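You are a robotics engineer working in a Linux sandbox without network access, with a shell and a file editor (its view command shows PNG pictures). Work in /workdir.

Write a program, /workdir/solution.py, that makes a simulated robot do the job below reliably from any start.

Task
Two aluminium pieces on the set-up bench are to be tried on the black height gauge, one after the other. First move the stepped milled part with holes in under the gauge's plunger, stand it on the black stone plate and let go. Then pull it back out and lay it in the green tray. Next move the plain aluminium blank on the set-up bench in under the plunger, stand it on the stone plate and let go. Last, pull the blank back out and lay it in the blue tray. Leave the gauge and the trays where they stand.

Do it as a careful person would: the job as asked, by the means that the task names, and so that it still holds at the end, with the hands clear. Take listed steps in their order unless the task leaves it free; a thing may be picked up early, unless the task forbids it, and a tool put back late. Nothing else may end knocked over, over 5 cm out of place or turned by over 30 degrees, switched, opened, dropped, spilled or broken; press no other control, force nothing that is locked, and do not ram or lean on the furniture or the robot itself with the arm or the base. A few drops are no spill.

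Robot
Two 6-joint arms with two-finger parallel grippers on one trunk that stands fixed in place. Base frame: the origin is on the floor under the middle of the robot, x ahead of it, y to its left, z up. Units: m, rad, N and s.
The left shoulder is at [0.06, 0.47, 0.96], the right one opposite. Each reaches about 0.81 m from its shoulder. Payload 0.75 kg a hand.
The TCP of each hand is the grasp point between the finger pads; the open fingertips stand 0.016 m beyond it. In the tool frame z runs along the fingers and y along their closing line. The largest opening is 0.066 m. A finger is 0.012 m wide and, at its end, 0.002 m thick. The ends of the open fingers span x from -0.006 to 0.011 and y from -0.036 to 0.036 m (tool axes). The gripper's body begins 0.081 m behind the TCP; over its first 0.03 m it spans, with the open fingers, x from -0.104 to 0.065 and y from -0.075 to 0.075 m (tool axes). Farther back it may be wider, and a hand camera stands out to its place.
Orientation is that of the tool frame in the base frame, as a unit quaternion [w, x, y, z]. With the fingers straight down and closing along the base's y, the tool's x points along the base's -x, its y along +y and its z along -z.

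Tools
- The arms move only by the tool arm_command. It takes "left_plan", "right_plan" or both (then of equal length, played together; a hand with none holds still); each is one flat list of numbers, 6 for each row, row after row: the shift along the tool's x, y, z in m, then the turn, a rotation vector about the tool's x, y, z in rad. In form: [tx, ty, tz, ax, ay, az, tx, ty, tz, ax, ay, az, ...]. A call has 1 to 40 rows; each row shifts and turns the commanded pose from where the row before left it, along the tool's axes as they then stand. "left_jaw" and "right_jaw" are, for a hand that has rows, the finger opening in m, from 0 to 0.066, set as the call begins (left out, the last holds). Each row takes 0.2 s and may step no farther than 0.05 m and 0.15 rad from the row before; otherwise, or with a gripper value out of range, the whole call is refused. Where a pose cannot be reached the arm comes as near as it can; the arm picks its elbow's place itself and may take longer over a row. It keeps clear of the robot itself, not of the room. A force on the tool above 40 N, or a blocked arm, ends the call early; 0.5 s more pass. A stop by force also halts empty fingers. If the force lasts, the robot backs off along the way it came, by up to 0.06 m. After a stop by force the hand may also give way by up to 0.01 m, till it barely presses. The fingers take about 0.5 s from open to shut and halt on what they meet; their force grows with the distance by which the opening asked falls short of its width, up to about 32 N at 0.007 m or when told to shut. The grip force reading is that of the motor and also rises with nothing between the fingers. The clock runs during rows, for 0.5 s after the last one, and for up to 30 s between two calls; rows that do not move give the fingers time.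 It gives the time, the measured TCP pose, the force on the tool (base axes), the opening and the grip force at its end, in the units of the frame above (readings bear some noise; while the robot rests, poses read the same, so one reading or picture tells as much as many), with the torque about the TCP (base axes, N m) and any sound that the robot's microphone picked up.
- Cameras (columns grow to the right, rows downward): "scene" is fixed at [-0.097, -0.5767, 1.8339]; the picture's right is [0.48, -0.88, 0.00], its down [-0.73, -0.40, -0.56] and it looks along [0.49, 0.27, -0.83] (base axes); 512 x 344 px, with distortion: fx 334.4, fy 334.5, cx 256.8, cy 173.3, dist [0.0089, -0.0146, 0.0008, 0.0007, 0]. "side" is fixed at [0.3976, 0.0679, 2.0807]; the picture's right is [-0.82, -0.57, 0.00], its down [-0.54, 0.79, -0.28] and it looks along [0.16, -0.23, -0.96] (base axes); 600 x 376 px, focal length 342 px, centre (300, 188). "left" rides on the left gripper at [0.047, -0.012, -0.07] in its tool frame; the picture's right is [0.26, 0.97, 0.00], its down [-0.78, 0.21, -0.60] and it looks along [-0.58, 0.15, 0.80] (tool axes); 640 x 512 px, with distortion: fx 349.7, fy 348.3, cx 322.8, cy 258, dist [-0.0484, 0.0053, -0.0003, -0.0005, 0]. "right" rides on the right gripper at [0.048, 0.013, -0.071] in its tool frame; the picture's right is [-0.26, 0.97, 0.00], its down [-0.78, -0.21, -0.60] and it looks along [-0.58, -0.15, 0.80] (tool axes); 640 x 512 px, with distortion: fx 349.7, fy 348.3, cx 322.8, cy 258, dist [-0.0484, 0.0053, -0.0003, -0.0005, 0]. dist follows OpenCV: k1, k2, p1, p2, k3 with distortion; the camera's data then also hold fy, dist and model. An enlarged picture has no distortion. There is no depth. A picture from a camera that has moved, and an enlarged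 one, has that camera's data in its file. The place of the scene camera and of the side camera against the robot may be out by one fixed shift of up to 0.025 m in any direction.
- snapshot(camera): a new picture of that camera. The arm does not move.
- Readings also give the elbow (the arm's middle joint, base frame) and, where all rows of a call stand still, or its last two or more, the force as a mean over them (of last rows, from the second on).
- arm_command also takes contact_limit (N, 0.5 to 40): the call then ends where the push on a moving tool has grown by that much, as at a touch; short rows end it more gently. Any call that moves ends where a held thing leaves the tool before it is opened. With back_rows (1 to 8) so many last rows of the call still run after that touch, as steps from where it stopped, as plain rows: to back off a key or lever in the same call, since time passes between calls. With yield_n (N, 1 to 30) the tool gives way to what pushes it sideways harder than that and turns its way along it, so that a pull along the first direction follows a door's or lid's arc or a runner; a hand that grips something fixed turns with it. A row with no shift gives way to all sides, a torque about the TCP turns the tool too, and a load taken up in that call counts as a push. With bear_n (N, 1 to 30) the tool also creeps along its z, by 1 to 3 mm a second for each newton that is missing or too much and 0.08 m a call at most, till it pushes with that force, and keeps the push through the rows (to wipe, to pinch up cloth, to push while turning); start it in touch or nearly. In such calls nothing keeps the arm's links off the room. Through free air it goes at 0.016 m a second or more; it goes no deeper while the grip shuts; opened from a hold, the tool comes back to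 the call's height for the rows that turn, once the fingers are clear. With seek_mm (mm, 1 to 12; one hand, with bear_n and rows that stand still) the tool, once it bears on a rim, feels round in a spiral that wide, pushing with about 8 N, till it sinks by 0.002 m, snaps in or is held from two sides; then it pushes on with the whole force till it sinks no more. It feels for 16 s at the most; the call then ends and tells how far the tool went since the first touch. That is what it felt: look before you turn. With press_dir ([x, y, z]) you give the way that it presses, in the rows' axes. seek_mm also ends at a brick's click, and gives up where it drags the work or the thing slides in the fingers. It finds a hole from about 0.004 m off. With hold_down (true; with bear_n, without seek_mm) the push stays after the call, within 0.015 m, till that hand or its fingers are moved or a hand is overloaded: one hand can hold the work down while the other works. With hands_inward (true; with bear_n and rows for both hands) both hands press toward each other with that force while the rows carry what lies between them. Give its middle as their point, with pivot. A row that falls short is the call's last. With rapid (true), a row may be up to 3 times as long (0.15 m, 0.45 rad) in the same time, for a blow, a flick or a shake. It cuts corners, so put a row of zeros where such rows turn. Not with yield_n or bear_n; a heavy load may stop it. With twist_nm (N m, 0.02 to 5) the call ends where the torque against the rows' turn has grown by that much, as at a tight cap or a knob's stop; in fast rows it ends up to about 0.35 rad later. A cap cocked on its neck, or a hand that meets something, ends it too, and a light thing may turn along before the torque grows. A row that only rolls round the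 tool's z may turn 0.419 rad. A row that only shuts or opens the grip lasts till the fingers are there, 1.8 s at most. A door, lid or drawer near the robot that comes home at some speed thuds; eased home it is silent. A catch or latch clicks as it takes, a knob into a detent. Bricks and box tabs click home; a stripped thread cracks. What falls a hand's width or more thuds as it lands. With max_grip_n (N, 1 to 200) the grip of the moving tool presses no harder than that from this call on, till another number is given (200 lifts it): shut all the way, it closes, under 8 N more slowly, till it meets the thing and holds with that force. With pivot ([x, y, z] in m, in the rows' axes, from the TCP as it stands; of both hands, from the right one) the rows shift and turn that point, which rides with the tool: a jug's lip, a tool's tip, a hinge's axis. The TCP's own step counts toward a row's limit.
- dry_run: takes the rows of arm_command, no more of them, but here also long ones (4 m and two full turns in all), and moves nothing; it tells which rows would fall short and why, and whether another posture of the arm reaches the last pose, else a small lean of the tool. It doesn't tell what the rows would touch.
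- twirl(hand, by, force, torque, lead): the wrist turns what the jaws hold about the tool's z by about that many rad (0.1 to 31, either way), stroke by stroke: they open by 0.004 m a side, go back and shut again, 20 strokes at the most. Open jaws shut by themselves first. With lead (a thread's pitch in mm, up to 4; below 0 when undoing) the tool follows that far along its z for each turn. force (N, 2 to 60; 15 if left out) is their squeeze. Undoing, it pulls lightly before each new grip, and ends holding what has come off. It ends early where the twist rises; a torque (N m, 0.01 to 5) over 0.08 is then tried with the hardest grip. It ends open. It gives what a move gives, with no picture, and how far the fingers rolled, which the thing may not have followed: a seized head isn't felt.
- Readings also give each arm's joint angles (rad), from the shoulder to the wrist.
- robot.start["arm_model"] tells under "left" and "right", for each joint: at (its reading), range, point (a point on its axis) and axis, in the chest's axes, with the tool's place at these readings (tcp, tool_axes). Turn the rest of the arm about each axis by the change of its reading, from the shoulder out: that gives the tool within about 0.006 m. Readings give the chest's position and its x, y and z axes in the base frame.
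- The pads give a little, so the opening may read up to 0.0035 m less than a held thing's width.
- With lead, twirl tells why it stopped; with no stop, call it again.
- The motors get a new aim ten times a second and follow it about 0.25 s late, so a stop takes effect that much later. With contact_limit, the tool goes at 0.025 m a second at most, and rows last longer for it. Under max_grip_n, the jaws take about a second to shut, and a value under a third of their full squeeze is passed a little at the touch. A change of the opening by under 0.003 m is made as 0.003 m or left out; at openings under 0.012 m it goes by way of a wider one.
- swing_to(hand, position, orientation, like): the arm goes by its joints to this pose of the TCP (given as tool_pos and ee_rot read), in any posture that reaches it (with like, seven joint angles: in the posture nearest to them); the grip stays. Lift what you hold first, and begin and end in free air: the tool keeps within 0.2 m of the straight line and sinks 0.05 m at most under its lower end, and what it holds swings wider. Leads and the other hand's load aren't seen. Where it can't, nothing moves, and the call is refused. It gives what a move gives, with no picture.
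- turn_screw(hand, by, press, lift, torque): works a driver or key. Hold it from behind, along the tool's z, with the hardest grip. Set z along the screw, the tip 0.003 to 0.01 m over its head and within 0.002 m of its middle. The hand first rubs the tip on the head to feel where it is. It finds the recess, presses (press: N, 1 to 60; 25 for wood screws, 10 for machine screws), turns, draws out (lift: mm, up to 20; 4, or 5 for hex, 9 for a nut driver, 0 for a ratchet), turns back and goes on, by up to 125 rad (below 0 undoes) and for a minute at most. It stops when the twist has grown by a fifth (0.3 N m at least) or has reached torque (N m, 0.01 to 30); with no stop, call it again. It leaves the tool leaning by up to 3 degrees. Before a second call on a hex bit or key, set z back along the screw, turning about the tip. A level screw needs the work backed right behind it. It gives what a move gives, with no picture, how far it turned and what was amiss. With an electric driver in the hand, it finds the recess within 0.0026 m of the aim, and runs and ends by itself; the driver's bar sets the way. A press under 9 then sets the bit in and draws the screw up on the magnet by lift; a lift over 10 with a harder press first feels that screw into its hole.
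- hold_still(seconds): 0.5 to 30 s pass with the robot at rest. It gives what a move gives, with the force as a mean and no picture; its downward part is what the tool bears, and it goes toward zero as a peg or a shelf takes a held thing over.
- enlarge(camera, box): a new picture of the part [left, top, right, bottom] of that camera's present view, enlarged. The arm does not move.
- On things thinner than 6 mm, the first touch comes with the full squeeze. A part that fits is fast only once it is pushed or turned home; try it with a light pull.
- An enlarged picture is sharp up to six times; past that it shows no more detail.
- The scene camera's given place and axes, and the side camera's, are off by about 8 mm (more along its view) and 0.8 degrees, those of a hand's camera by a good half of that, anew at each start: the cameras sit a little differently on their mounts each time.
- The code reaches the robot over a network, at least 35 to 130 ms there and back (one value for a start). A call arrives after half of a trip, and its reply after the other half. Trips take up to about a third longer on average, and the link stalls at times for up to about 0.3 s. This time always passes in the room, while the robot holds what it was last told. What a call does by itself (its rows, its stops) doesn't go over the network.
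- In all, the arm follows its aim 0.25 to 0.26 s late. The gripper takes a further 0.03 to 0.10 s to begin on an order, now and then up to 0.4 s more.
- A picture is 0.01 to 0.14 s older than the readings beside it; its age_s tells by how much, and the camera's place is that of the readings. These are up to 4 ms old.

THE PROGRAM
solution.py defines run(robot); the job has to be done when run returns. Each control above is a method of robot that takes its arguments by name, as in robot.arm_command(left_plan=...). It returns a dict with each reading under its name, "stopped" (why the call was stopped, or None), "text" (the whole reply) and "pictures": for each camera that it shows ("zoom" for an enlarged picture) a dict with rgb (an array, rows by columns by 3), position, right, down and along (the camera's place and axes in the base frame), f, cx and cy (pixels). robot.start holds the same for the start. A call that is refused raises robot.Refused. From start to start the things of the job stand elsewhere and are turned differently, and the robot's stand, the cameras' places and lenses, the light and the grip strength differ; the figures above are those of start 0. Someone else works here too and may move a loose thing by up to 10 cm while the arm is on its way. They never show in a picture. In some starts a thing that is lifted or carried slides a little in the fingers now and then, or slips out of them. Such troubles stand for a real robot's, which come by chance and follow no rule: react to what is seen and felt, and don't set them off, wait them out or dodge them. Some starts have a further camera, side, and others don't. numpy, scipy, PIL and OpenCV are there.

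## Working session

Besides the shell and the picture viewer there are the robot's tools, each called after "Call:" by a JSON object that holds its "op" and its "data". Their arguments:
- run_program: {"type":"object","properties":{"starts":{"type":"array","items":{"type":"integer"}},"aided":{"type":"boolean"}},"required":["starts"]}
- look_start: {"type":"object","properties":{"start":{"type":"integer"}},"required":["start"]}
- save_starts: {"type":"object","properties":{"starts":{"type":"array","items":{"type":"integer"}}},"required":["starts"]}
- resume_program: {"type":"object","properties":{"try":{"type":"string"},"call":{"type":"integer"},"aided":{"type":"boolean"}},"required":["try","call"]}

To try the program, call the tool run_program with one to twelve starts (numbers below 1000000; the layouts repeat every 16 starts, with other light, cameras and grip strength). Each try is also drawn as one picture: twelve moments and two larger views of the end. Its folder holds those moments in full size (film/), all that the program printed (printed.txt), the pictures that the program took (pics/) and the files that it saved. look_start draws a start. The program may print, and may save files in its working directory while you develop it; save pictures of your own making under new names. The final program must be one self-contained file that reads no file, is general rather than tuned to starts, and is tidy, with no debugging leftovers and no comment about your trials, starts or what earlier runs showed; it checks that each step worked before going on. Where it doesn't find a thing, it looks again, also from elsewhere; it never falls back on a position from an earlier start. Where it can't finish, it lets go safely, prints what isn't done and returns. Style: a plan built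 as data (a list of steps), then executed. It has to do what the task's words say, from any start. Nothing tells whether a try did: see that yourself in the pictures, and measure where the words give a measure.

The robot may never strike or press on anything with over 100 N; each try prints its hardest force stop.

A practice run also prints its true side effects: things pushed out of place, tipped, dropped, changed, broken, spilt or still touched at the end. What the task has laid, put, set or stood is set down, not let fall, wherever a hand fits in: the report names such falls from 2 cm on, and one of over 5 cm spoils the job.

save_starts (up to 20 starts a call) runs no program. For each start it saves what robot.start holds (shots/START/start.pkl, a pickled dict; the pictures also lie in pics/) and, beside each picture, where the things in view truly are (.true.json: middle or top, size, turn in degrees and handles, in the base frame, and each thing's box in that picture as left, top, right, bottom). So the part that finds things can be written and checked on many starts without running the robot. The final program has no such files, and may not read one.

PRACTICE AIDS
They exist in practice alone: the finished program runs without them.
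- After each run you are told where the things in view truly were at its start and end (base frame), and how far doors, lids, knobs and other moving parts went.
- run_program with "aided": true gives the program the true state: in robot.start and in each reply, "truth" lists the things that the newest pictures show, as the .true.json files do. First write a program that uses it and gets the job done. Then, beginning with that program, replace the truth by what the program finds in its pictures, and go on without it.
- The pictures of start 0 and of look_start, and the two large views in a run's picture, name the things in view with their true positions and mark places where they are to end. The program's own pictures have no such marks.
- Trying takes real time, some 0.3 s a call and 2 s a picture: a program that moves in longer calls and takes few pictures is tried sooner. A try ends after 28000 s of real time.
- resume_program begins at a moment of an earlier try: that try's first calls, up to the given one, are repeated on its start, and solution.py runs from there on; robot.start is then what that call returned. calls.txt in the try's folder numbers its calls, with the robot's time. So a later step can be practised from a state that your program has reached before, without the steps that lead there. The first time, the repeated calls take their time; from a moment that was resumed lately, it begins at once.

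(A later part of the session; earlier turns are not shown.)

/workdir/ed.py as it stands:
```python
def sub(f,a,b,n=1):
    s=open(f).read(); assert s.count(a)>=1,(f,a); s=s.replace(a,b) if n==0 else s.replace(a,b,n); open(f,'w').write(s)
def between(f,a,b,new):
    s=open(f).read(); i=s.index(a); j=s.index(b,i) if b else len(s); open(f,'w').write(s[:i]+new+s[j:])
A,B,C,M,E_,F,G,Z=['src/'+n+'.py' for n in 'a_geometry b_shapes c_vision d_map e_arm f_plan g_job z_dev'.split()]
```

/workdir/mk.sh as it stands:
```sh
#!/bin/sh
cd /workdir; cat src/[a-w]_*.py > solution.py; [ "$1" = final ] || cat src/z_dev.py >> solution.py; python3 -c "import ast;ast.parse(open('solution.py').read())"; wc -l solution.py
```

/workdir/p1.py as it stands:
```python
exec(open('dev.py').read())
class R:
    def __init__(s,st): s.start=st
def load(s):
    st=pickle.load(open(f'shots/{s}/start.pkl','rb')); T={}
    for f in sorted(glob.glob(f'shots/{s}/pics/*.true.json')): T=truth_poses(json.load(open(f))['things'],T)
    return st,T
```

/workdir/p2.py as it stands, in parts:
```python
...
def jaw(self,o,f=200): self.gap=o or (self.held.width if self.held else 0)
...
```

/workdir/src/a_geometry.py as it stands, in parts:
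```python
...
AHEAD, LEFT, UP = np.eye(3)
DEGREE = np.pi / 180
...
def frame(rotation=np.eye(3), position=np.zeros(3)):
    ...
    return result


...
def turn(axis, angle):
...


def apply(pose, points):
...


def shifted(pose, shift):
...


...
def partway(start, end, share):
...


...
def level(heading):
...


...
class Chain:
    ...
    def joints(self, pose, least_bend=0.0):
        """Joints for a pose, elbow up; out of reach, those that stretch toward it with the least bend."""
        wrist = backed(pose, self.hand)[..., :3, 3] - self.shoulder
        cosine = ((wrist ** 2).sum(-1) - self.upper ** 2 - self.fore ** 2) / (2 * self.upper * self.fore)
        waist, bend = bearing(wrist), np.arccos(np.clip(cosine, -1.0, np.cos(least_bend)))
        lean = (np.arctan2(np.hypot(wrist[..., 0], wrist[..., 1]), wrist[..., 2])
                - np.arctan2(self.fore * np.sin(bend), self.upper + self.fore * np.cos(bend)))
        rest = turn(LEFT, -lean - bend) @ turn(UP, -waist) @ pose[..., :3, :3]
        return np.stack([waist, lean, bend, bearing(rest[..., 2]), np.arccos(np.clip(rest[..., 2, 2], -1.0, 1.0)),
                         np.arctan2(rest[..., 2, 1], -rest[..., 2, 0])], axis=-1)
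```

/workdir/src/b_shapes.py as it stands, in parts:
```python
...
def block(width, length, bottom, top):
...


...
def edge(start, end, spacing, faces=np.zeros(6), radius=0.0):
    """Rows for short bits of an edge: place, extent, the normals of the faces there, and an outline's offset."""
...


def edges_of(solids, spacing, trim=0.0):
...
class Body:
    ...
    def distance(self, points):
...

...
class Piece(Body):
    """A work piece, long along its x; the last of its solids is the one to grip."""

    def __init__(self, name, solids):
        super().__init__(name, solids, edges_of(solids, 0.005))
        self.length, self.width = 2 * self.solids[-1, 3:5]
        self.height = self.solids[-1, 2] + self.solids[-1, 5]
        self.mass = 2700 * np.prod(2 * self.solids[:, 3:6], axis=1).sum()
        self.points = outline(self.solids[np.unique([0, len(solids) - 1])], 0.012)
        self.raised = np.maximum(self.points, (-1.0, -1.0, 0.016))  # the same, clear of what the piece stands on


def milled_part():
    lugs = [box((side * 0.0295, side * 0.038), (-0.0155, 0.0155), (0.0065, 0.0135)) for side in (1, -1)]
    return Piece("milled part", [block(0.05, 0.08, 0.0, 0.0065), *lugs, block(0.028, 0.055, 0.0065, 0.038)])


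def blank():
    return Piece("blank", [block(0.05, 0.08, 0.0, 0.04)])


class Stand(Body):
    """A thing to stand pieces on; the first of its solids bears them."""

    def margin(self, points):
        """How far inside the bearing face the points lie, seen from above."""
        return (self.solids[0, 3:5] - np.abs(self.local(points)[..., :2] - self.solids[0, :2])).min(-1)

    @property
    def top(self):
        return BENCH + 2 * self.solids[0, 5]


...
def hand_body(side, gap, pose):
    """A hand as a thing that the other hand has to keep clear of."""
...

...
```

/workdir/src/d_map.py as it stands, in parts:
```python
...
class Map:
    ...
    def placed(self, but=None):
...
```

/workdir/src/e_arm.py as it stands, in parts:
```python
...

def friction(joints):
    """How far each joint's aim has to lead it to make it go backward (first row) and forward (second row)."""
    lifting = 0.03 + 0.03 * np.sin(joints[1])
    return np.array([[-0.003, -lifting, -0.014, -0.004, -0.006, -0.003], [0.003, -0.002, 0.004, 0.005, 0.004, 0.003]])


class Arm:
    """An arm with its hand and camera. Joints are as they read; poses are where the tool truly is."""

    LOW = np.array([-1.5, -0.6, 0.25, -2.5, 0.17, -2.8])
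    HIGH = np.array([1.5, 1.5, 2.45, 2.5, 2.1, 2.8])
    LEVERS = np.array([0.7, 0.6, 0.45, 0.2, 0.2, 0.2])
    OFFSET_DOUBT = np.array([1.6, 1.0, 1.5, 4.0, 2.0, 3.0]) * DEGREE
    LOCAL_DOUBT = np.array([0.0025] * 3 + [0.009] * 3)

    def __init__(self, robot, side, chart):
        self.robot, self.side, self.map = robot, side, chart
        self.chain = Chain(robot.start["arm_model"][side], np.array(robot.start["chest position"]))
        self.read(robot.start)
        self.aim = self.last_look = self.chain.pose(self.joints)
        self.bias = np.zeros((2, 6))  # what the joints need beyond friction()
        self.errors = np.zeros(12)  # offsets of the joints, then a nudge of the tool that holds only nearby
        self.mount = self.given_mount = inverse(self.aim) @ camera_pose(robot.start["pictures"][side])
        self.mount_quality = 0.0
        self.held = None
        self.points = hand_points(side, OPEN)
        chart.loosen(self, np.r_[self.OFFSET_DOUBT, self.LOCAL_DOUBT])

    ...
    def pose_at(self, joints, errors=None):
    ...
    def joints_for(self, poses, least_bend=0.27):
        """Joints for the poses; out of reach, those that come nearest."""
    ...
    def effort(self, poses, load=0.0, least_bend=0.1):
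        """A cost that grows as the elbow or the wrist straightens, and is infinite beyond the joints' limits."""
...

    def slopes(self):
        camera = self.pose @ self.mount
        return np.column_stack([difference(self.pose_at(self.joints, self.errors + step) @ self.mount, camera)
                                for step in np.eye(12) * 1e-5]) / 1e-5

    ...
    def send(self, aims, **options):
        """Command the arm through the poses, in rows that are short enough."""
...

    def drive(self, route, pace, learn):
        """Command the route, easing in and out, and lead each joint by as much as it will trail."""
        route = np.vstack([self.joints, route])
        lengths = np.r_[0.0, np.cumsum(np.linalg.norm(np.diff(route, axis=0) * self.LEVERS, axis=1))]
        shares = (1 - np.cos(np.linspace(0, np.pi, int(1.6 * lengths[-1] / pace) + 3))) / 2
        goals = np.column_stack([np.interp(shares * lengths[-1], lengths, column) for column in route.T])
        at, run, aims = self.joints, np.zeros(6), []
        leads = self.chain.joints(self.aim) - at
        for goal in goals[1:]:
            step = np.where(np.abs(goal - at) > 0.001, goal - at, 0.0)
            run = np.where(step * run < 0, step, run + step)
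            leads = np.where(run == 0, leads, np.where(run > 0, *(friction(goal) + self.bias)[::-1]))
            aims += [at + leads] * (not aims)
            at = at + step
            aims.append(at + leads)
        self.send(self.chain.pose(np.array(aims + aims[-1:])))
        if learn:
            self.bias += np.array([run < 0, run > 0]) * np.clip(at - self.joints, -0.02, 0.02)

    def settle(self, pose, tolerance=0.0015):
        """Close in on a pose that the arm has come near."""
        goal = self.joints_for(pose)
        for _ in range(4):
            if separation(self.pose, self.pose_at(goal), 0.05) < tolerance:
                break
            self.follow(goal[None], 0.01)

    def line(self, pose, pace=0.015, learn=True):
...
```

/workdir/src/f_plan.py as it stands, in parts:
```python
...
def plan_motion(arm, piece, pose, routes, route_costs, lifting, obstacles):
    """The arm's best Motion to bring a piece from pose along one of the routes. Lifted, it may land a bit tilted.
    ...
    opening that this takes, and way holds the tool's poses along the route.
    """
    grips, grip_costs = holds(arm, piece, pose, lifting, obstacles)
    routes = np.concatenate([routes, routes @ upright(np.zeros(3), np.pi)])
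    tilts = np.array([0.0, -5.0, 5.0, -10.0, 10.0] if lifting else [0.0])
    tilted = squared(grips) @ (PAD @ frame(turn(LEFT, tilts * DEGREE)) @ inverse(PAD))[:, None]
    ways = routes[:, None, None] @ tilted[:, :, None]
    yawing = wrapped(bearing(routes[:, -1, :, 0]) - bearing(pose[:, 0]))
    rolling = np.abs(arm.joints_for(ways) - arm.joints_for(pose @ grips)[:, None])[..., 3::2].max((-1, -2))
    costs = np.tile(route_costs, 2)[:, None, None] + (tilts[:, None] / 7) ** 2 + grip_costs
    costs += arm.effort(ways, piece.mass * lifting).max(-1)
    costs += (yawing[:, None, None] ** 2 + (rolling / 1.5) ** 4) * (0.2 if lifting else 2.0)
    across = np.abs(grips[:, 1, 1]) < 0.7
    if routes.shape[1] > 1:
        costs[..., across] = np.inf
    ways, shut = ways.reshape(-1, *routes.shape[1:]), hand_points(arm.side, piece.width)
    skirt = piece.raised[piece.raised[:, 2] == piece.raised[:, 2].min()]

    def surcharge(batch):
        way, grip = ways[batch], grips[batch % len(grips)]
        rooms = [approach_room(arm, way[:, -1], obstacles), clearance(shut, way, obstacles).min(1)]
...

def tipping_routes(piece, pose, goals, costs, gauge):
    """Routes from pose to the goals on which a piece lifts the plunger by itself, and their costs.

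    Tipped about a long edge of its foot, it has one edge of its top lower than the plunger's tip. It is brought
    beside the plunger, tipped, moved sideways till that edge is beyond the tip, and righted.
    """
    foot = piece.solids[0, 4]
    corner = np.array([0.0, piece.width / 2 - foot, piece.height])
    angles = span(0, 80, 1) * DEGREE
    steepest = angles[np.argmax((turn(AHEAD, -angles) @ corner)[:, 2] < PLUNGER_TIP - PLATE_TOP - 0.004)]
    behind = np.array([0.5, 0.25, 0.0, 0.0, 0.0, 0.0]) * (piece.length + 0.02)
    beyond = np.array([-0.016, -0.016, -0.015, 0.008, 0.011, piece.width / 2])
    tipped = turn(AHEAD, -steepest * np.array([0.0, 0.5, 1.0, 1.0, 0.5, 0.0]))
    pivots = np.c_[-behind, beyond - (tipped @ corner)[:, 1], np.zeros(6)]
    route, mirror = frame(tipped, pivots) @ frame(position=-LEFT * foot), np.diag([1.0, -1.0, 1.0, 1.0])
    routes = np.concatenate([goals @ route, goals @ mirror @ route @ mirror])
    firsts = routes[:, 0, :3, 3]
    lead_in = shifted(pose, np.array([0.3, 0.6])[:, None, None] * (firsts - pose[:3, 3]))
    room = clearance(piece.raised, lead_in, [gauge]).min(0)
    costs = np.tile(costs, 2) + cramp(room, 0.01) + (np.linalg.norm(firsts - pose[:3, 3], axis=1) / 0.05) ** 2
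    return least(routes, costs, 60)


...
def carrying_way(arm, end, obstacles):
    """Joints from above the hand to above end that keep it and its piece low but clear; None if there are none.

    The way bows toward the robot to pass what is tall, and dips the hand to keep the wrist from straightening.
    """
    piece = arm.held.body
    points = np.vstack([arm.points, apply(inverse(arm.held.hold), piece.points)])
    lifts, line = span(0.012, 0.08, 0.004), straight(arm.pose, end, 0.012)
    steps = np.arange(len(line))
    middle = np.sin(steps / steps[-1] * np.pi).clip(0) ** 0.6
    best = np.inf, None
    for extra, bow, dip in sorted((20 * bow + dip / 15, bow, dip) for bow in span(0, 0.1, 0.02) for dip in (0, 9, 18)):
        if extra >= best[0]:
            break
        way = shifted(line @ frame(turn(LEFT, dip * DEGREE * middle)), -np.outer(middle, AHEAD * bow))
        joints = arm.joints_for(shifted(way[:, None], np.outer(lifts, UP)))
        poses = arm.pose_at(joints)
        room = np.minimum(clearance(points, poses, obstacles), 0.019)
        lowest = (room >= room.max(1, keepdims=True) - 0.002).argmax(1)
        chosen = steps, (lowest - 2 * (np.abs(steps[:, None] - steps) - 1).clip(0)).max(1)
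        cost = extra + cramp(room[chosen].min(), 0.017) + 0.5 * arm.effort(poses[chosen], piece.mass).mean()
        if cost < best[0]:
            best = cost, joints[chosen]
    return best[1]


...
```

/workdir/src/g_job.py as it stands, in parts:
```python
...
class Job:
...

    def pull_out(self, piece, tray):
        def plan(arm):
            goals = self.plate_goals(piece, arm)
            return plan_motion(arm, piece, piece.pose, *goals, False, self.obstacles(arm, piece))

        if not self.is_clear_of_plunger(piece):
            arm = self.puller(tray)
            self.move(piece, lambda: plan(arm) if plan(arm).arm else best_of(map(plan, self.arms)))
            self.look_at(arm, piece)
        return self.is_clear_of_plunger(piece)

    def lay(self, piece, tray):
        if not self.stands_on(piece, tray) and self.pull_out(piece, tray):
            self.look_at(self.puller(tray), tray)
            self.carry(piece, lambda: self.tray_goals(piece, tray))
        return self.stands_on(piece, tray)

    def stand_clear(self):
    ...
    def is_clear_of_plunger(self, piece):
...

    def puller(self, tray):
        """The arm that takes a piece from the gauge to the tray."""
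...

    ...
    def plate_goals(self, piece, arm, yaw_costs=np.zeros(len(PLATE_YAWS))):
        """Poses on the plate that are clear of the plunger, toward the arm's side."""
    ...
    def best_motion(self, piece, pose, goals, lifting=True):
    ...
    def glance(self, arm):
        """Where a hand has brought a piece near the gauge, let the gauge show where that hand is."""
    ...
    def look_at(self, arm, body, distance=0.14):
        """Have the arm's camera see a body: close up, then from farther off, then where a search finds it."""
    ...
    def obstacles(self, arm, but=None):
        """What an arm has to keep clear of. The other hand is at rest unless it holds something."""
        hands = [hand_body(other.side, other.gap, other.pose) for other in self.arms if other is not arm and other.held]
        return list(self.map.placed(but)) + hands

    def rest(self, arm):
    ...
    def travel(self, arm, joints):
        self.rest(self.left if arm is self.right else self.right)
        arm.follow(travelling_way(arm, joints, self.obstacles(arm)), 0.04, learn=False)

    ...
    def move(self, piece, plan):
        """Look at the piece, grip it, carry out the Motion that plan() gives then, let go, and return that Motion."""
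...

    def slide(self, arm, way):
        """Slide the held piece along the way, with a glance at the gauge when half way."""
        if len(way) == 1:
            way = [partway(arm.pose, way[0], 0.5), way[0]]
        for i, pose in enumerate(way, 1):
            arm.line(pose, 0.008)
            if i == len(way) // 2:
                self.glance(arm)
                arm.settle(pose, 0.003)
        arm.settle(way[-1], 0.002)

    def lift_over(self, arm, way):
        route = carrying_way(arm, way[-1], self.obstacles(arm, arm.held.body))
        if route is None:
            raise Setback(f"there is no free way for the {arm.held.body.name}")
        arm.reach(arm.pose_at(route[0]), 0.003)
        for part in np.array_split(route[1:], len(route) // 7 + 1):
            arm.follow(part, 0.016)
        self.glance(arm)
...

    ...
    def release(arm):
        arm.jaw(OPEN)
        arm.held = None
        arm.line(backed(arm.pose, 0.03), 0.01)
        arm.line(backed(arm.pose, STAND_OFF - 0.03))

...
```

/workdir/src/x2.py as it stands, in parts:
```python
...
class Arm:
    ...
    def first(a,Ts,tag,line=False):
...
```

```bash
cd /workdir
python3 - <<'E'
from ed import *
sub(A,'''                         np.arctan2(rest[..., 2, 1], -rest[..., 2, 0])], axis=-1)
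''','''                         np.arctan2(rest[..., 2, 1], -rest[..., 2, 0])], axis=-1)

    def leant(self, joints, lean):
        """The joints with at least that lean; the hand keeps its height and its attitude, and moves outward."""
        old, new, slope = joints[..., 1], np.maximum(joints[..., 1], lean), joints[..., 1] + joints[..., 2]
        rise = np.clip(np.cos(slope) + (np.cos(old) - np.cos(new)) * self.upper / self.fore, -1.0, 1.0)
        out = self.upper * (np.sin(new) - np.sin(old)) + self.fore * (np.sin(np.arccos(rise)) - np.sin(slope))
        return self.joints(shifted(self.pose(joints), out[..., None] * level(joints[..., 0])))
''')
between(E_,"def friction(joints):","class Arm:",'''def friction(joints, load):
    """How far each joint's aim has to lead it to make it go backward (first row) and forward (second row)."""
    lifting = 0.03 + 0.03 * np.sin(joints[1])
    leads = np.array([[-0.003, -lifting, -0.014, -0.004, -0.006, -0.003], [0.003, -0.002, 0.004, 0.005, 0.004, 0.003]])
    return leads - load * np.array([0.0, 0.028, 0.013, 0.0, 0.006, 0.0])


''')
sub(E_,'''    LOCAL_DOUBT = np.array([0.0025] * 3 + [0.009] * 3)
''','''    LOCAL_DOUBT = np.array([0.0025] * 3 + [0.009] * 3)
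    STRENGTH = 14.5  # N m that the shoulder can be trusted to raise
''')
sub(E_,'''        self.held = None
''','''        self.held = None
        self.load = 0.0  # kg that the hand bears; below zero it presses down
''')
sub(E_,'''    def slopes(self):
''','''    def overstrain(self, joints, load):
        """By how much the torque of the arm's weight and its load is beyond the shoulder's strength."""
        reach = self.distance(self.chain.pose(joints)[..., :3, 3])
        return np.maximum(5.5 * np.sin(joints[..., 1]) + (11.3 + 9.8 * load) * reach - self.STRENGTH, 0.0)

    def slopes(self):
''')
between(E_,"    def drive(self, route, pace, learn):","    def settle(",'''    def drive(self, route, pace, learn):
        """Command the route, easing in and out, and lead each joint by as much as it will trail."""
        if self.load > 0 and self.overstrain(self.joints, self.load) and route[-1, 1] > self.joints[1] - 0.04:
            route = self.chain.leant(route, self.joints[1])
        route = np.vstack([self.joints, route])
        lengths = np.r_[0.0, np.cumsum(np.linalg.norm(np.diff(route, axis=0) * self.LEVERS, axis=1))]
        shares = (1 - np.cos(np.linspace(0, np.pi, int(1.6 * lengths[-1] / pace) + 3))) / 2
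        goals = np.column_stack([np.interp(shares * lengths[-1], lengths, column) for column in route.T])
        at, run, aims = self.joints, np.zeros(6), []
        for goal in goals[1:]:
            step = np.where(np.abs(goal - at) > 0.001, goal - at, 0.0)
            run = np.where(step * run < 0, step, run + step)
            backward, forward = friction(goal, self.load) + self.bias
            leads = (forward + backward) / 2 + np.sign(run) * (forward - backward) / 2
            aims += [at + leads] * (not aims)
            at = at + step
            aims.append(at + leads)
        self.send(self.chain.pose(np.array(aims + aims[-1:])))
        if learn:
            missed = np.array([run < 0, run > 0]) * np.clip(at - self.joints, -0.02, 0.02)
            self.bias = np.clip(self.bias + missed, -0.03, 0.03)

''')
sub(F,'''    costs += arm.effort(ways, piece.mass * lifting).max(-1)
''','''    costs += arm.effort(ways, piece.mass * lifting).max(-1)
    costs += np.minimum(arm.overstrain(first, piece.mass) / 0.2, np.maximum(-changes[..., -1, 1], 0) / 0.015) ** 2 * lifting
''')
sub(F,'''    rolling = np.abs(arm.joints_for(ways) - arm.joints_for(pose @ grips)[:, None])[..., 3::2].max((-1, -2))
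''','''    first = arm.joints_for(pose @ grips)
    changes = arm.joints_for(ways) - first[:, None]
    rolling, raising = np.abs(changes[..., 3::2]).max((-1, -2)), np.maximum(-changes[..., -1, 1], 0) * lifting
''')
sub(F,'''    costs += np.minimum(arm.overstrain(first, piece.mass) / 0.2, np.maximum(-changes[..., -1, 1], 0) / 0.015) ** 2 * lifting
''','''    costs += np.minimum(arm.overstrain(first, piece.mass) / 0.2, raising / 0.015) ** 2
''')
sub(F,'''    The way bows toward the robot to pass what is tall, and dips the hand to keep the wrist from straightening.
''','''    The way bows toward the robot to pass what is tall, and dips the hand to keep the wrist from straightening.
    Where the load is too much for the shoulder, the elbow does the lifting.
''')
sub(F,'''    best = np.inf, None
    for extra, bow, dip in sorted(''','''    lean = min(arm.joints[1], arm.joints_for(end)[1]) if arm.overstrain(arm.joints, piece.mass) else -np.pi
    best = np.inf, None
    for extra, bow, dip in sorted(''')
sub(F,"        joints = arm.joints_for(shifted(way[:, None], np.outer(lifts, UP)))","        joints = arm.chain.leant(arm.joints_for(shifted(way[:, None], np.outer(lifts, UP))), lean)")
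between(F,"def tipping_routes(","    routes = np.concatenate([goals @ route",'''def tipping_routes(piece, pose, goals, costs, gauge):
    """Routes from pose to the goals on which a piece lifts the plunger by itself, and their costs."""
    angles, beyond = np.transpose([(0, -15), *piece.tipping, (0, 500 * piece.width)]) * [[DEGREE], [0.001]]
    pivots = np.outer(np.sign(angles), LEFT) * piece.solids[0, 4]
    ridges = apply(frame(turn(AHEAD, -angles), np.zeros(3)) @ frame(position=-pivots), [0, piece.width / 2, piece.height])
    places = np.outer(beyond - ridges[:, 1], LEFT)
    places[0, 0] = -piece.length / 2 - 0.01
    route, mirror = frame(turn(AHEAD, -angles), places) @ frame(position=-pivots), np.diag([1.0, -1.0, 1.0, 1.0])
''')
sub(B,'''    """A work piece, long along its x; the last of its solids is the one to grip."""

    def __init__(self, name, solids):
        super().__init__(name, solids, edges_of(solids, 0.005))
''','''    """A work piece, long along its x; the last of its solids is the one to grip.

    tipping is how it can raise the plunger by itself, coming from the side with a long edge of its foot on the plate:
    in stages, the degrees that it leans toward the plunger, and the millimetres that the nearer edge of its top is
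    beyond the plunger.
    """

    def __init__(self, name, solids, tipping):
        super().__init__(name, solids, edges_of(solids, 0.005))
        self.tipping = tipping
''')
between(B,"def milled_part():","class Stand(",'''def milled_part():
    """It leans away, so that its flange takes up the plunger, which then rides along its side and over its edge."""
    lugs = [box((side * 0.0295, side * 0.038), (-0.0155, 0.0155), (0.0065, 0.0135)) for side in (1, -1)]
    return Piece("milled part", [block(0.05, 0.08, 0.0, 0.0065), *lugs, block(0.028, 0.055, 0.0065, 0.038)],
                 [(0, -12), (-30, -16), (-62, -21), (-62, 8), (-30, 11)])


def blank():
    """It leans toward the plunger till the edge of its top passes under the tip."""
    return Piece("blank", [block(0.05, 0.08, 0.0, 0.04)], [(0, -15), (27, -14), (54, -12), (54, 4), (30, 12)])


''')
between(G,"    def slide(self, arm, way):","    def lift_over(",'''    def slide(self, arm, way):
        """Slide the held piece along the way, bearing down on it, with a glance at the gauge when near that."""
        def level_with_hand(pose):
            return shifted(pose, UP * (arm.pose - pose)[2, 3])

        arm.load = -0.3
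        way = [partway(arm.pose, way[0], 0.5), way[0]] if len(way) == 1 else way
        for i, pose in enumerate(way, 1):
            arm.line(pose, 0.008, learn=False)
            if i == len(way) // 3 or len(way) == 2 and i == 1:
                self.glance(arm)
            arm.settle(level_with_hand(pose), 0.002 if i == len(way) else 0.003)

''')
sub(G,'''        arm.reach(arm.pose_at(route[0]), 0.003)
''','''        arm.load = arm.held.body.mass
        arm.reach(arm.pose_at(route[0]), 0.003)
''')
sub(G,'''        arm.jaw(OPEN)
        arm.held = None
''','''        arm.jaw(OPEN)
        arm.held, arm.load, arm.bias = None, 0.0, np.zeros((2, 6))
''')
E
grep -n "def tipping_routes" -A22 src/f_plan.py; ./mk.sh; (python3 p2.py 0 1 7 6 > o1.txt 2>&1 &  python3 p2.py 8 13 15 11 > o2.txt 2>&1; wait); cat o1.txt o2.txt
```

```text
128:def tipping_routes(piece, pose, goals, costs, gauge):
129-    """Routes from pose to the goals on which a piece lifts the plunger by itself, and their costs."""
130-    angles, beyond = np.transpose([(0, -15), *piece.tipping, (0, 500 * piece.width)]) * [[DEGREE], [0.001]]
131-    pivots = np.outer(np.sign(angles), LEFT) * piece.solids[0, 4]
132-    ridges = apply(frame(turn(AHEAD, -angles), np.zeros(3)) @ frame(position=-pivots), [0, piece.width / 2, piece.height])
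133-    places = np.outer(beyond - ridges[:, 1], LEFT)
134-    places[0, 0] = -piece.length / 2 - 0.01
135-    route, mirror = frame(turn(AHEAD, -angles), places) @ frame(position=-pivots), np.diag([1.0, -1.0, 1.0, 1.0])
136-    routes = np.concatenate([goals @ route, goals @ mirror @ route @ mirror])
137-    firsts = routes[:, 0, :3, 3]
138-    lead_in = shifted(pose, np.array([0.3, 0.6])[:, None, None] * (firsts - pose[:3, 3]))
139-    room = clearance(piece.raised, lead_in, [gauge]).min(0)
140-    costs = np.tile(costs, 2) + cramp(room, 0.01) + (np.linalg.norm(firsts - pose[:3, 3], axis=1) / 0.05) ** 2
141-    return least(routes, costs, 60)
142-
143-
144-def free_goals(piece, goals, costs, obstacles):
145-    """The best of the goals where the piece has room to stand, as routes of one pose, and their costs."""
146-    return least(goals[:, None], costs + cramp(clearance(piece.raised, goals, obstacles)), 300)
147-
148-
149-def carrying_way(arm, end, obstacles):
150-    """Joints from above the hand to above end that keep it and its piece low but clear; None if there are none.
1666 solution.py
0 [38s] Cr c20 d45/45 h-7 b0 (-44,-34;52) m15gaH e.77/.74/1.34 p.58 | Wr c18 d38/38 h0 b22 (-4,-5;50) m10gaH e1.50/.80/1.30 p.50 | Sr c1 d33/33 h0 b11 (-44,-34;52) m13gaH e1.30/1.30/1.53 p.50 | Cr c15 d25/25 h-90 b5 (-48,-47;-57) m2beH e.92/.33/.36 p.40 | 
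       | Cr c19 d35/35 h0 b0 (-44,-34;-15) m15gaH e.81/.79/1.30 p.81 | Wr c19 d41/41 h0 b22 (-6,0;0) m8gaH e1.29/.85/1.22 p.54 | Sr c0 d31/31 h0 b5 (-44,-34;-15) m16gaH e1.27/1.27/1.36 p.58 | Cr c0 d40/40 h0 b0 (0,0;-30) m16gaH e1.24/1.19/1.30 p.69
1 [30s] Cr c22 d45/45 h0 b0 (-44,-34;60) m15gaH e.83/.80/1.11 p.62 | Wr c22 d38/38 h0 b16 (-7,-10;55) m10gaH e1.29/.49/1.07 p.49 | Sr c0 d36/36 h0 b5 (-44,-34;60) m14gaH e1.05/1.05/1.27 p.48 | Cl c12 d20/25 h-90 b6 (-27,-47;-36) m2beH e.57/.46/.65 p.41 | 
       | Cr c19 d45/45 h0 b0 (-52,-34;15) m17gaH e1.66/1.13/1.17 p.56 | Wr c19 d38/38 h0 b16 (-6,-2;15) m6gaH e1.36/.69/1.02 p.42 | Sr c1 d18/18 h0 b6 (-52,-34;15) m15ga e1.23/1.23/1.50 p.45 | Cr c0 d45/45 h0 b0 (0,0;-15) m17blH e1.15/1.12/1.23 p.57
7 [18s] Cr c32 d35/30 h-90 b5 (-60,-50;-30) m14bl e1.15/.59/.62 p.21 | Wl c20 d38/38 h0 b22 (-6,1;-10) m9gaH e1.31/.60/1.15 p.25 | Sl c0 d33/33 h0 b11 (-44,46;0) m14gaH e1.16/1.16/1.39 p.49 | Cl c0 d45/45 h0 b0 (0,0;30) m15gr e1.19/1.17/1.24 p.68 | 
       | Sr c7 d41/41 h15 b0 (17,-226;-17) m14bl e.43/.43/1.16 p.60 | Cr c21 d30/25 h0 b6 (-60,-50;30) m12be e1.36/.66/.68 p.40 | P | Sr c11 d16/16 h0 b33 (-10,-6;30) m18gaH e.97/.33/.33 p.38 | Sr c12 d16/16 h0 b33 (-60,-50;22) m21ga e.29/.29/.89 p.38 | Cr c6 d25/30 h7 b6 (-44,-0;-15) m12beH e.72/.63/.76 p.37
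6 [10s] Cr c21 d30/25 h-15 b6 (-60,-50;60) m12bl e.77/.75/.77 p.41 | P | Sr c11 d26/26 h0 b22 (-12,-14;50) m16gaH e.85/.32/.33 p.37 | Sr c9 d24/24 h0 b22 (-60,-50;67) m17gaH e.36/.36/.80 p.35 | Cl c2 d35/35 h-90 b0 (0,0;-65) m14grH e.87/.85/1.50 p.43 | 
       | Cr c16 d30/25 h-8 b6 (-60,-50;60) m12be e.89/.74/.77 p.41 | P | Sr c8 d16/16 h0 b22 (-7,-10;55) m5bl e.90/.40/.40 p.33 | Sr c9 d18/18 h0 b22 (-60,-50;68) m12blH e.34/.34/.85 p.35 | Cr c4 d25/30 h-8 b6 (22,0;45) m8blH e.74/.65/.82 p.42
8 [12s] Cr c11 d30/30 h-7 b5 (-52,-42;60) m14be e.77/.72/.75 p.44 | P | Sr c6 d16/16 h0 b22 (-3,-5;65) m3blH e1.02/.35/.35 p.46 | Sl c7 d18/18 h-90 b6 (-44,46;75) m12ga e1.13/1.13/1.43 p.30 | Cl c1 d45/45 h-90 b0 (0,0;-61) m15grH e1.08/1.05/1.34 p.54 | 
       | Cr c9 d30/25 h0 b0 (-60,-50;22) m12be e1.60/.82/.84 p.46 | P | Sr c5 d16/16 h0 b16 (-5,-3;25) m18gaH e1.00/.40/.40 p.43 | Sr c4 d16/16 h0 b16 (-52,-42;22) m18gaH e.41/.41/.96 p.44 | Cr c3 d25/30 h7 b0 (22,0;0) m8blH e.80/.70/.84 p.32
13 [15s] Cr c3 d45/45 h0 b0 (-44,-34;67) m15gaH e.83/.80/.94 p.75 | P | Sr c2 d36/36 h0 b16 (0,0;65) m13gaH e1.17/.81/.81 p.61 | Sl c3 d26/26 h-90 b0 (-44,38;75) m13ga e.55/.55/.93 p.47 | Cl c1 d35/35 h-90 b0 (0,0;-77) m14grH e.81/.78/1.54 p.55 | 
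       | Cr c3 d35/35 h-7 b0 (-52,-34;75) m17gaH e.71/.69/1.04 p.77 | P | Sr c1 d31/31 h0 b5 (0,0;70) m14gaH e1.08/.73/.74 p.73 | Sr c1 d28/28 h0 b5 (-44,-34;90) m16gaH e.68/.68/.78 p.81 | Cr c1 d35/35 h-7 b0 (0,0;75) m14bl e.82/.56/.94 p.97
15 [17s] Cr c3 d45/45 h0 b0 (-44,-34;67) m15ga e.83/.80/.91 p.75 | P | Sr c2 d36/36 h0 b16 (0,0;65) m13gaH e1.10/.78/.79 p.66 | Sl c2 d26/26 h-90 b0 (-44,38;75) m14ga e.61/.61/.97 p.46 | Cl c1 d35/35 h-90 b0 (0,0;-53) m14gr e.84/.82/1.26 p.66 | 
       | Cr c2 d45/45 h0 b0 (-44,-42;0) m11gaH e.96/.69/.84 p.56 | P | Sr c1 d28/28 h0 b5 (0,0;5) m14gaH e1.16/.72/.73 p.70 | Sr c1 d28/28 h0 b5 (-44,-34;-15) m15gaH e.71/.71/.72 p.76 | Cr c1 d30/30 h7 b0 (22,0;-30) m8blH e.87/.79/.94 p.93
11 [16s] Cr c2 d45/45 h0 b0 (-44,-34;75) m15gaH e1.09/1.00/1.03 p.78 | P | Sr c2 d36/36 h0 b16 (0,0;75) m13gaH e1.15/.86/.86 p.78 | Sl c3 d26/26 h-90 b0 (-44,38;75) m16gaH e.70/.70/1.15 p.60 | Cl c1 d45/45 h-90 b0 (0,0;-75) m15grH e.89/.86/1.36 p.66 | 
       | Cr c1 d40/40 h0 b0 (-44,-34;-90) m17gaH e.84/.82/.88 p1.03 | P | Sr c1 d36/36 h0 b11 (0,0;80) m15gaH e.94/.72/.73 p.90 | Sr c0 d31/31 h0 b5 (-44,-34;-90) m13gaH e.66/.66/.99 p.96 | Cr c0 d40/40 h0 b0 (0,0;75) m17blH e.88/.85/1.15 p.97
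```

```bash
cd /workdir && python3 - <<'E'
from ed import *
between(F,"    angles, beyond = np.transpose(","    routes = np.concatenate([goals @ route",'''    leans, beyond = np.transpose([(0, -15), *piece.tipping, (0, 1000 * piece.width / 2)])
    pivots = frame(position=-np.outer(np.sign(leans), LEFT) * piece.solids[0, 4])
    route, mirror = frame(turn(AHEAD, -leans * DEGREE)) @ pivots, np.diag([1.0, -1.0, 1.0, 1.0])
    route[:, 1, 3] += beyond / 1000 - apply(route, (0.0, piece.width / 2, piece.height))[:, 1]
    route[0, 0, 3] = -piece.length / 2 - 0.01
''')
between(G,"    def pull_out(self, piece, tray):","    def lay(",'''    def pull_out(self, piece, tray):
        """Slide the piece out toward the arm that is to carry it on, with that arm if it can do so."""
        def plan():
            for arm, toward in ((carrier, carrier), (other, carrier), (other, other)):
                goals = self.plate_goals(piece, toward)
                motion = plan_motion(arm, piece, piece.pose, *goals, False, self.obstacles(arm, piece))
                if motion.cost < 15:
                    break
            return motion

        carrier = self.carrier(tray)
        other = self.other(carrier)
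        if not self.is_clear_of_plunger(piece):
            self.look_at(self.move(piece, plan).arm or carrier, piece)
        return self.is_clear_of_plunger(piece)

''')
sub(G,"self.puller(","self.carrier(",0)
sub(G,"    def puller(self, tray):",'''    def other(self, arm):
        return self.left if arm is self.right else self.right

    def carrier(self, tray):''')
sub(G,"self.rest(self.left if arm is self.right else self.right)","self.rest(self.other(arm))")
sub(G,'''        hands = [hand_body(other.side, other.gap, other.pose) for other in self.arms if other is not arm and other.held]
        return list(self.map.placed(but)) + hands
''','''        other = self.other(arm)
        return list(self.map.placed(but)) + [hand_body(other.side, other.gap, other.pose)] * bool(other.held)
''')
E
./mk.sh; (python3 p2.py 1 4 9 > o1.txt 2>&1 &  python3 p2.py 6 12 8 > o2.txt 2>&1; wait); cat o1.txt o2.txt | grep -v '^  '
```

```text
1673 solution.py
1 [27s] Cr c22 d45/45 h0 b0 (-44,-34;60) m15gaH e.83/.80/1.11 p.62 | Wr c22 d36/36 h0 b16 (-7,-10;55) m10gaH e1.30/.60/1.11 p.46 | Sr c1 d36/36 h0 b16 (-52,38;60) m13gaH e1.10/1.10/1.15 p.44 | Cl c2 d35/35 h-90 b0 (0,0;-66) m14gr e.83/.80/1.33 p.43 | 
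4 [14s] Cr c3 d35/35 h0 b0 (-44,-34;67) m15gaH e.84/.83/.93 p.61 | P | Sr c2 d26/26 h0 b11 (-2,-6;70) m13gaH e1.12/.68/.69 p.54 | Sl c6 d26/26 h-90 b0 (-44,38;75) m16gaH e.80/.80/1.17 p.47 | Cl c1 d45/45 h-90 b0 (0,0;-63) m15grH e.88/.85/1.53 p.60 | 
9 [12s] Cr c13 d30/30 h-7 b0 (-60,-50;60) m12bl e.70/.69/.76 p.44 | P | Sr c7 d16/16 h0 b22 (-5,-11;65) m3blH e1.04/.35/.36 p.46 | Sr c5 d18/18 h0 b22 (-52,22;67) m10bl e.27/.27/.52 p.50 | Cl c1 d45/45 h-90 b0 (0,0;-69) m15grH e1.04/1.01/1.54 p.51 | 
6 [9s] Cr c21 d30/25 h-15 b6 (-60,-50;60) m12bl e.77/.75/.77 p.41 | P | Sr c11 d26/26 h0 b22 (-12,-14;50) m16gaH e.84/.32/.33 p.37 | Sr c5 d24/24 h0 b22 (-52,22;60) m16gaH e.40/.38/.39 p.35 | Cl c1 d45/45 h-90 b0 (0,0;55) m15gaH e.96/.93/1.33 p.38 | 
12 [14s] Cr c3 d30/30 h0 b0 (-44,-34;67) m14be e1.03/.90/.91 p.47 | P | Sr c3 d18/18 h0 b11 (-2,-6;70) m7blH e1.12/.69/.69 p.47 | Sl c6 d26/26 h-90 b0 (-44,38;75) m16gaH e1.26/1.26/1.54 p.39 | Cl c1 d45/45 h-90 b0 (0,0;-64) m15grH e1.31/1.29/1.45 p.52 | 
8 [11s] Cr c11 d30/30 h-7 b5 (-52,-42;60) m14be e.77/.72/.75 p.44 | P | Sr c6 d16/16 h0 b22 (-3,-5;65) m3blH e1.00/.35/.35 p.45 | Sl c7 d16/16 h-90 b6 (-44,46;75) m13ga e1.16/1.16/1.45 p.36 | Cl c1 d45/45 h-90 b0 (0,0;-61) m15grH e1.08/1.05/1.34 p.57 | 
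```

```bash
cd /workdir && python3 - <<'E'
from ed import *
between(G,"    def pull_out(self, piece, tray):","    def lay(",'''    def pull_out(self, piece, tray):
        """Slide the piece out, if possible toward the arm that is to carry it on."""
        def plan():
            motions = (self.best_motion(piece, piece.pose, self.plate_goals(piece, arm), False) for arm in arms)
            return next((motion for motion in motions if motion.cost < 25), Motion())

        arms = self.carrier(tray), self.other(self.carrier(tray))
        if not self.is_clear_of_plunger(piece):
            self.look_at(self.move(piece, plan).arm or arms[0], piece)
        return self.is_clear_of_plunger(piece)

''')
E
./mk.sh; (python3 p2.py 0 2 9 > o1.txt 2>&1 &  python3 p2.py 6 12 8 10 > o2.txt 2>&1; wait); cat o1.txt o2.txt | cut -d'|' -f 3-6
```

```text
1668 solution.py
 Sr c1 d33/33 h0 b11 (-44,-34;52) m13gaH e1.30/1.30/1.53 p.50 | Cr c15 d25/25 h-90 b5 (-48,-47;-57) m2beH e.92/.33/.36 p.40 | 
 Wr c19 d41/41 h0 b22 (-6,0;0) m8gaH e1.29/.85/1.22 p.54 | Sr c0 d31/31 h0 b5 (-44,-34;-15) m16gaH e1.27/1.27/1.36 p.58 | Cr c0 d40/40 h0 b0 (0,0;-30) m16gaH e1.24/1.19/1.30 p.69
 Sr c2 d28/28 h0 b11 (-2,-6;70) m13gaH e1.10/.65/.66 p.54 | Sr c2 d31/31 h0 b22 (-44,30;67) m12gaH e.70/.70/.87 p.54 | Cl c1 d45/45 h-90 b0 (0,0;-59) m15grH e.90/.86/1.58 p.59 | 
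 P | Sr c1 d28/28 h0 b5 (0,0;20) m15gaH e1.13/.72/.73 p.49 | Sr c1 d28/28 h0 b5 (-52,-34;15) m13ga e.76/.76/1.11 p.42 | Cr c0 d40/40 h0 b0 (22,0;-15) m17blH e.89/.81/.95 p.65
 Sr c7 d16/16 h0 b22 (-5,-11;65) m3blH e1.04/.35/.36 p.46 | Sr c5 d18/18 h0 b22 (-52,22;67) m10bl e.27/.27/.52 p.50 | Cl c1 d45/45 h-90 b0 (0,0;-69) m15grH e1.04/1.01/1.54 p.51 | 
 P | Sr c6 d16/16 h0 b22 (-5,-3;25) m18gaH e1.09/.42/.42 p.40 | Sr c5 d16/16 h0 b22 (-52,-42;22) m19gaH e.41/.41/.97 p.44 | Cr c4 d25/30 h7 b0 (22,0;0) m8blH e.76/.66/.80 p.29
 Sr c11 d26/26 h0 b22 (-12,-14;50) m16gaH e.84/.32/.33 p.37 | Sr c5 d24/24 h0 b22 (-52,22;60) m16gaH e.40/.38/.39 p.35 | Cl c1 d45/45 h-90 b0 (0,0;55) m15gaH e.96/.93/1.33 p.38 | 
 P | Sr c8 d16/16 h0 b22 (-7,-10;55) m5bl e1.02/.40/.40 p.32 | Sr c8 d21/21 h0 b22 (-60,-50;68) m16blH e.33/.33/.83 p.39 | Cr c4 d25/30 h-8 b6 (22,0;45) m8blH e.75/.65/.82 p.41
 Sr c3 d18/18 h0 b11 (-2,-6;70) m7blH e1.12/.69/.69 p.47 | Sr c2 d26/26 h0 b22 (-52,30;75) m13gaH e.68/.68/.73 p.57 | Cl c1 d50/50 h-90 b0 (0,0;-79) m14gaH e1.23/1.16/1.49 p.46 | 
 P | Sr c1 d24/24 h0 b6 (0,0;65) m12gaH e1.09/.60/.60 p.45 | Sr c1 d21/21 h0 b6 (-52,-34;75) m12blH e.57/.57/1.00 p.53 | Cr c1 d30/30 h0 b0 (22,25;75) m8blH e.83/.64/.85 p.64
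 Sr c6 d16/16 h0 b22 (-3,-5;65) m3blH e1.00/.35/.35 p.45 | Sr c5 d18/18 h0 b22 (-52,22;67) m10bl e.27/.27/.58 p.48 | Cl c1 d45/45 h-90 b0 (0,0;-61) m15grH e1.07/1.04/1.34 p.52 | 
 P | Sr c5 d16/16 h0 b22 (-5,-3;25) m18gaH e1.11/.48/.48 p.41 | Sr c4 d16/16 h0 b22 (-52,-42;22) m19gaH e.46/.46/.99 p.44 | Cr c4 d30/30 h7 b0 (22,0;0) m8blH e.71/.64/.84 p.38
 Sr c2 d31/31 h0 b16 (0,0;70) m13gaH e1.07/.69/.69 p.69 | Sr c2 d33/33 h0 b22 (-52,22;67) m11gaH e.66/.66/.99 p.55 | Cl c1 d40/40 h-90 b0 (0,0;-75) m14gr e.92/.89/1.28 p.56 | 
 P | Sr c1 d26/26 h0 b0 (0,0;15) m15gaH e1.20/.76/.77 p.51 | Sr c1 d28/28 h0 b5 (-52,-34;15) m13ga e.81/.81/1.19 p.48 | Cr c0 d40/40 h0 b0 (0,0;-30) m17blH e.97/.87/.90 p.64
```

Call:
{"op": "run_program", "data": {"starts": [32,33,39], "aided": true}}

```text
start 32: the program ran to its end; ended at 820 s after 288 calls; force stops 0; side effects: none; picture: runs/021_start32/film.png
truly, at the start (base frame, m): milled part middle [0.622, -0.45, 0.873], turned -180.0 degrees; gauge plate top [0.632, -0.175, 0.89], turned -90.0 degrees; green parts tray top [0.647, 0.144, 0.854], turned -177.0 degrees; aluminium blank middle [0.635, -0.707, 0.87], turned 8.0 degrees; blue blank tray top [0.652, -0.4, 0.854], turned -90.0 degrees; gauge plunger middle [0.632, -0.175, 1.081], slid to -0.0 (shut 0.0, open 0.07); height gauge middle [0.632, -0.14, 0.995], turned -90.0 degrees; blue blank tray middle [0.652, -0.4, 0.861], turned -90.0 degrees
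truly, at the end (base frame, m): milled part middle [0.629, -0.162, 0.909], turned 133.0 degrees; gauge plate top [0.64, -0.174, 0.89], turned -88.0 degrees; green parts tray top [0.647, 0.144, 0.854], turned -177.0 degrees; aluminium blank middle [0.635, -0.707, 0.87], turned 8.0 degrees; blue blank tray top [0.652, -0.4, 0.854], turned -90.0 degrees; blue blank tray middle [0.652, -0.4, 0.861], turned -90.0 degrees; gauge plunger middle [0.64, -0.174, 1.081], slid to -0.0 (shut 0.0, open 0.07)
truly, parts that move: gauge plunger slides from 0 (shut) to 70 (open) mm: -0 at the start, -0 to 14.5 on the way, -0 at the end; gauge data button slides from 0 (shut) to 2 (open) mm: -0 at the start, -0 to -0 on the way, -0 at the end; bench vise right jaw slides from 0 (shut) to 6 (open) mm: 0 at the start, 0 to 0 on the way, 0 at the end; bench vise left jaw slides from 0 (shut) to 6 (open) mm: 0 at the start, 0 to 0 on the way, 0 at the end; bench vise lever turns from -35 (shut) to 35 (open) degrees: 35 at the start, 35 to 35 on the way, 35 at the end; parts scale tare button slides from 0 (shut) to 2 (open) mm: -0 at the start, -0 to -0 on the way, -0 at the end
Setback: the right arm was held up: stopped in row 19 (right hand): the held thing left the tool; the commanded pose is now the measured one
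Setback: the right arm was held up: stopped in row 30 (right hand): the arm was blocked (hand on something outside); the commanded pose is now the measured one
Not done: move the milled part in under the plunger and let go; pull the milled part back out; lay the milled part in the green tray; stand the blank on the stone plate; move the blank in under the plunger and let go; pull the blank back out; lay the blank in the blue tray

start 33: the program ran to its end; ended at 707 s after 259 calls; force stops 0; side effects: none; picture: runs/021_start33/film.png
truly, at the start (base frame, m): milled part middle [0.61, -0.343, 0.873], turned -180.0 degrees; gauge plate top [0.62, -0.068, 0.89], turned -90.0 degrees; green parts tray top [0.604, 0.265, 0.854], turned 84.0 degrees; aluminium blank middle [0.547, -0.514, 0.87], turned 38.0 degrees; blue blank tray top [0.64, -0.293, 0.854], turned -90.0 degrees; gauge plunger middle [0.62, -0.068, 1.081], slid to -0.0 (shut 0.0, open 0.07); height gauge middle [0.62, -0.033, 0.995], turned -90.0 degrees; blue blank tray middle [0.64, -0.293, 0.861], turned -90.0 degrees; green parts tray middle [0.604, 0.265, 0.861], turned 84.0 degrees
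truly, at the end (base frame, m): milled part middle [0.604, -0.067, 0.909], turned 148.0 degrees; gauge plate top [0.622, -0.069, 0.89], turned -90.0 degrees; green parts tray top [0.604, 0.265, 0.854], turned 84.0 degrees; aluminium blank middle [0.547, -0.514, 0.87], turned 38.0 degrees; blue blank tray top [0.64, -0.293, 0.854], turned -90.0 degrees; green parts tray middle [0.604, 0.265, 0.861], turned 84.0 degrees; blue blank tray middle [0.64, -0.293, 0.861], turned -90.0 degrees; start button middle [-0.025, -0.698, 1.105], slid to -0.0 (shut 0.0, open 0.004)
truly, parts that move: gauge plunger slides from 0 (shut) to 70 (open) mm: -0 at the start, -0 to 17.6 on the way, -0 at the end; bench vise right jaw slides from 0 (shut) to 6 (open) mm: 0 at the start, 0 to 0 on the way, 0 at the end; start button slides from 0 (shut) to 4 (open) mm: -0 at the start, -0 to -0 on the way, -0 at the end; gauge data button slides from 0 (shut) to 2 (open) mm: -0 at the start, -0 to -0 on the way, -0 at the end; bench vise lever turns from -35 (shut) to 35 (open) degrees: 35 at the start, 35 to 35 on the way, 35 at the end; bench vise left jaw slides from 0 (shut) to 6 (open) mm: 0 at the start, 0 to 0 on the way, 0 at the end; parts scale tare button slides from 0 (shut) to 2 (open) mm: -0 at the start, -0 to -0 on the way, -0 at the end
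Not done: move the milled part in under the plunger and let go; pull the milled part back out; lay the milled part in the green tray; stand the blank on the stone plate; move the blank in under the plunger and let go; pull the blank back out; lay the blank in the blue tray

start 39: the program ran to its end; ended at 752 s after 225 calls; force stops 2, the hardest at 40 N; side effects: none; picture: runs/021_start39/film.png
truly, at the start (base frame, m): milled part middle [0.628, -0.15, 0.873], turned -180.0 degrees; gauge plate top [0.638, 0.125, 0.89], turned -90.0 degrees; green parts tray top [0.658, 0.42, 0.854], turned -90.0 degrees; aluminium blank middle [0.675, -0.326, 0.87], turned 22.0 degrees; blue blank tray top [0.658, -0.1, 0.854], turned -90.0 degrees; gauge plunger middle [0.638, 0.125, 1.081], slid to -0.0 (shut 0.0, open 0.07); gauge data button middle [0.638, 0.107, 1.044], slid to -0.0 (shut 0.0, open 0.002); height gauge middle [0.638, 0.16, 0.995], turned -90.0 degrees
truly, at the end (base frame, m): milled part middle [0.646, 0.152, 0.909], turned -81.0 degrees; gauge plate top [0.639, 0.118, 0.89], turned -90.0 degrees; green parts tray top [0.658, 0.42, 0.854], turned -90.0 degrees; aluminium blank middle [0.675, -0.326, 0.87], turned 22.0 degrees; blue blank tray top [0.658, -0.1, 0.854], turned -90.0 degrees; green parts tray middle [0.658, 0.42, 0.861], turned -90.0 degrees
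truly, parts that move: gauge plunger slides from 0 (shut) to 70 (open) mm: -0 at the start, -0 to 10.9 on the way, -0 at the end; gauge data button slides from 0 (shut) to 2 (open) mm: -0 at the start, -0 to -0 on the way, -0 at the end; bench vise right jaw slides from 0 (shut) to 6 (open) mm: 0 at the start, 0 to 0 on the way, 0 at the end; bench vise left jaw slides from 0 (shut) to 6 (open) mm: 0 at the start, 0 to 0 on the way, 0 at the end; bench vise lever turns from -35 (shut) to 35 (open) degrees: 35 at the start, 35 to 35 on the way, 35 at the end
Setback: the left arm was held up: stopped in row 6 (left hand): the force on the tool passed its limit at 40 N (the readings are from after the stop); the commanded pose is now the measured one
Setback: the left arm was held up: stopped in row 9 (left hand): the force on the tool passed its limit at 40 N (the readings are from after the stop); the commanded pose is now the measured one
Not done: move the milled part in under the plunger and let go; pull the milled part back out; lay the milled part in the green tray; stand the blank on the stone plate; move the blank in under the plunger and let go; pull the blank back out; lay the blank in the blue tray
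```

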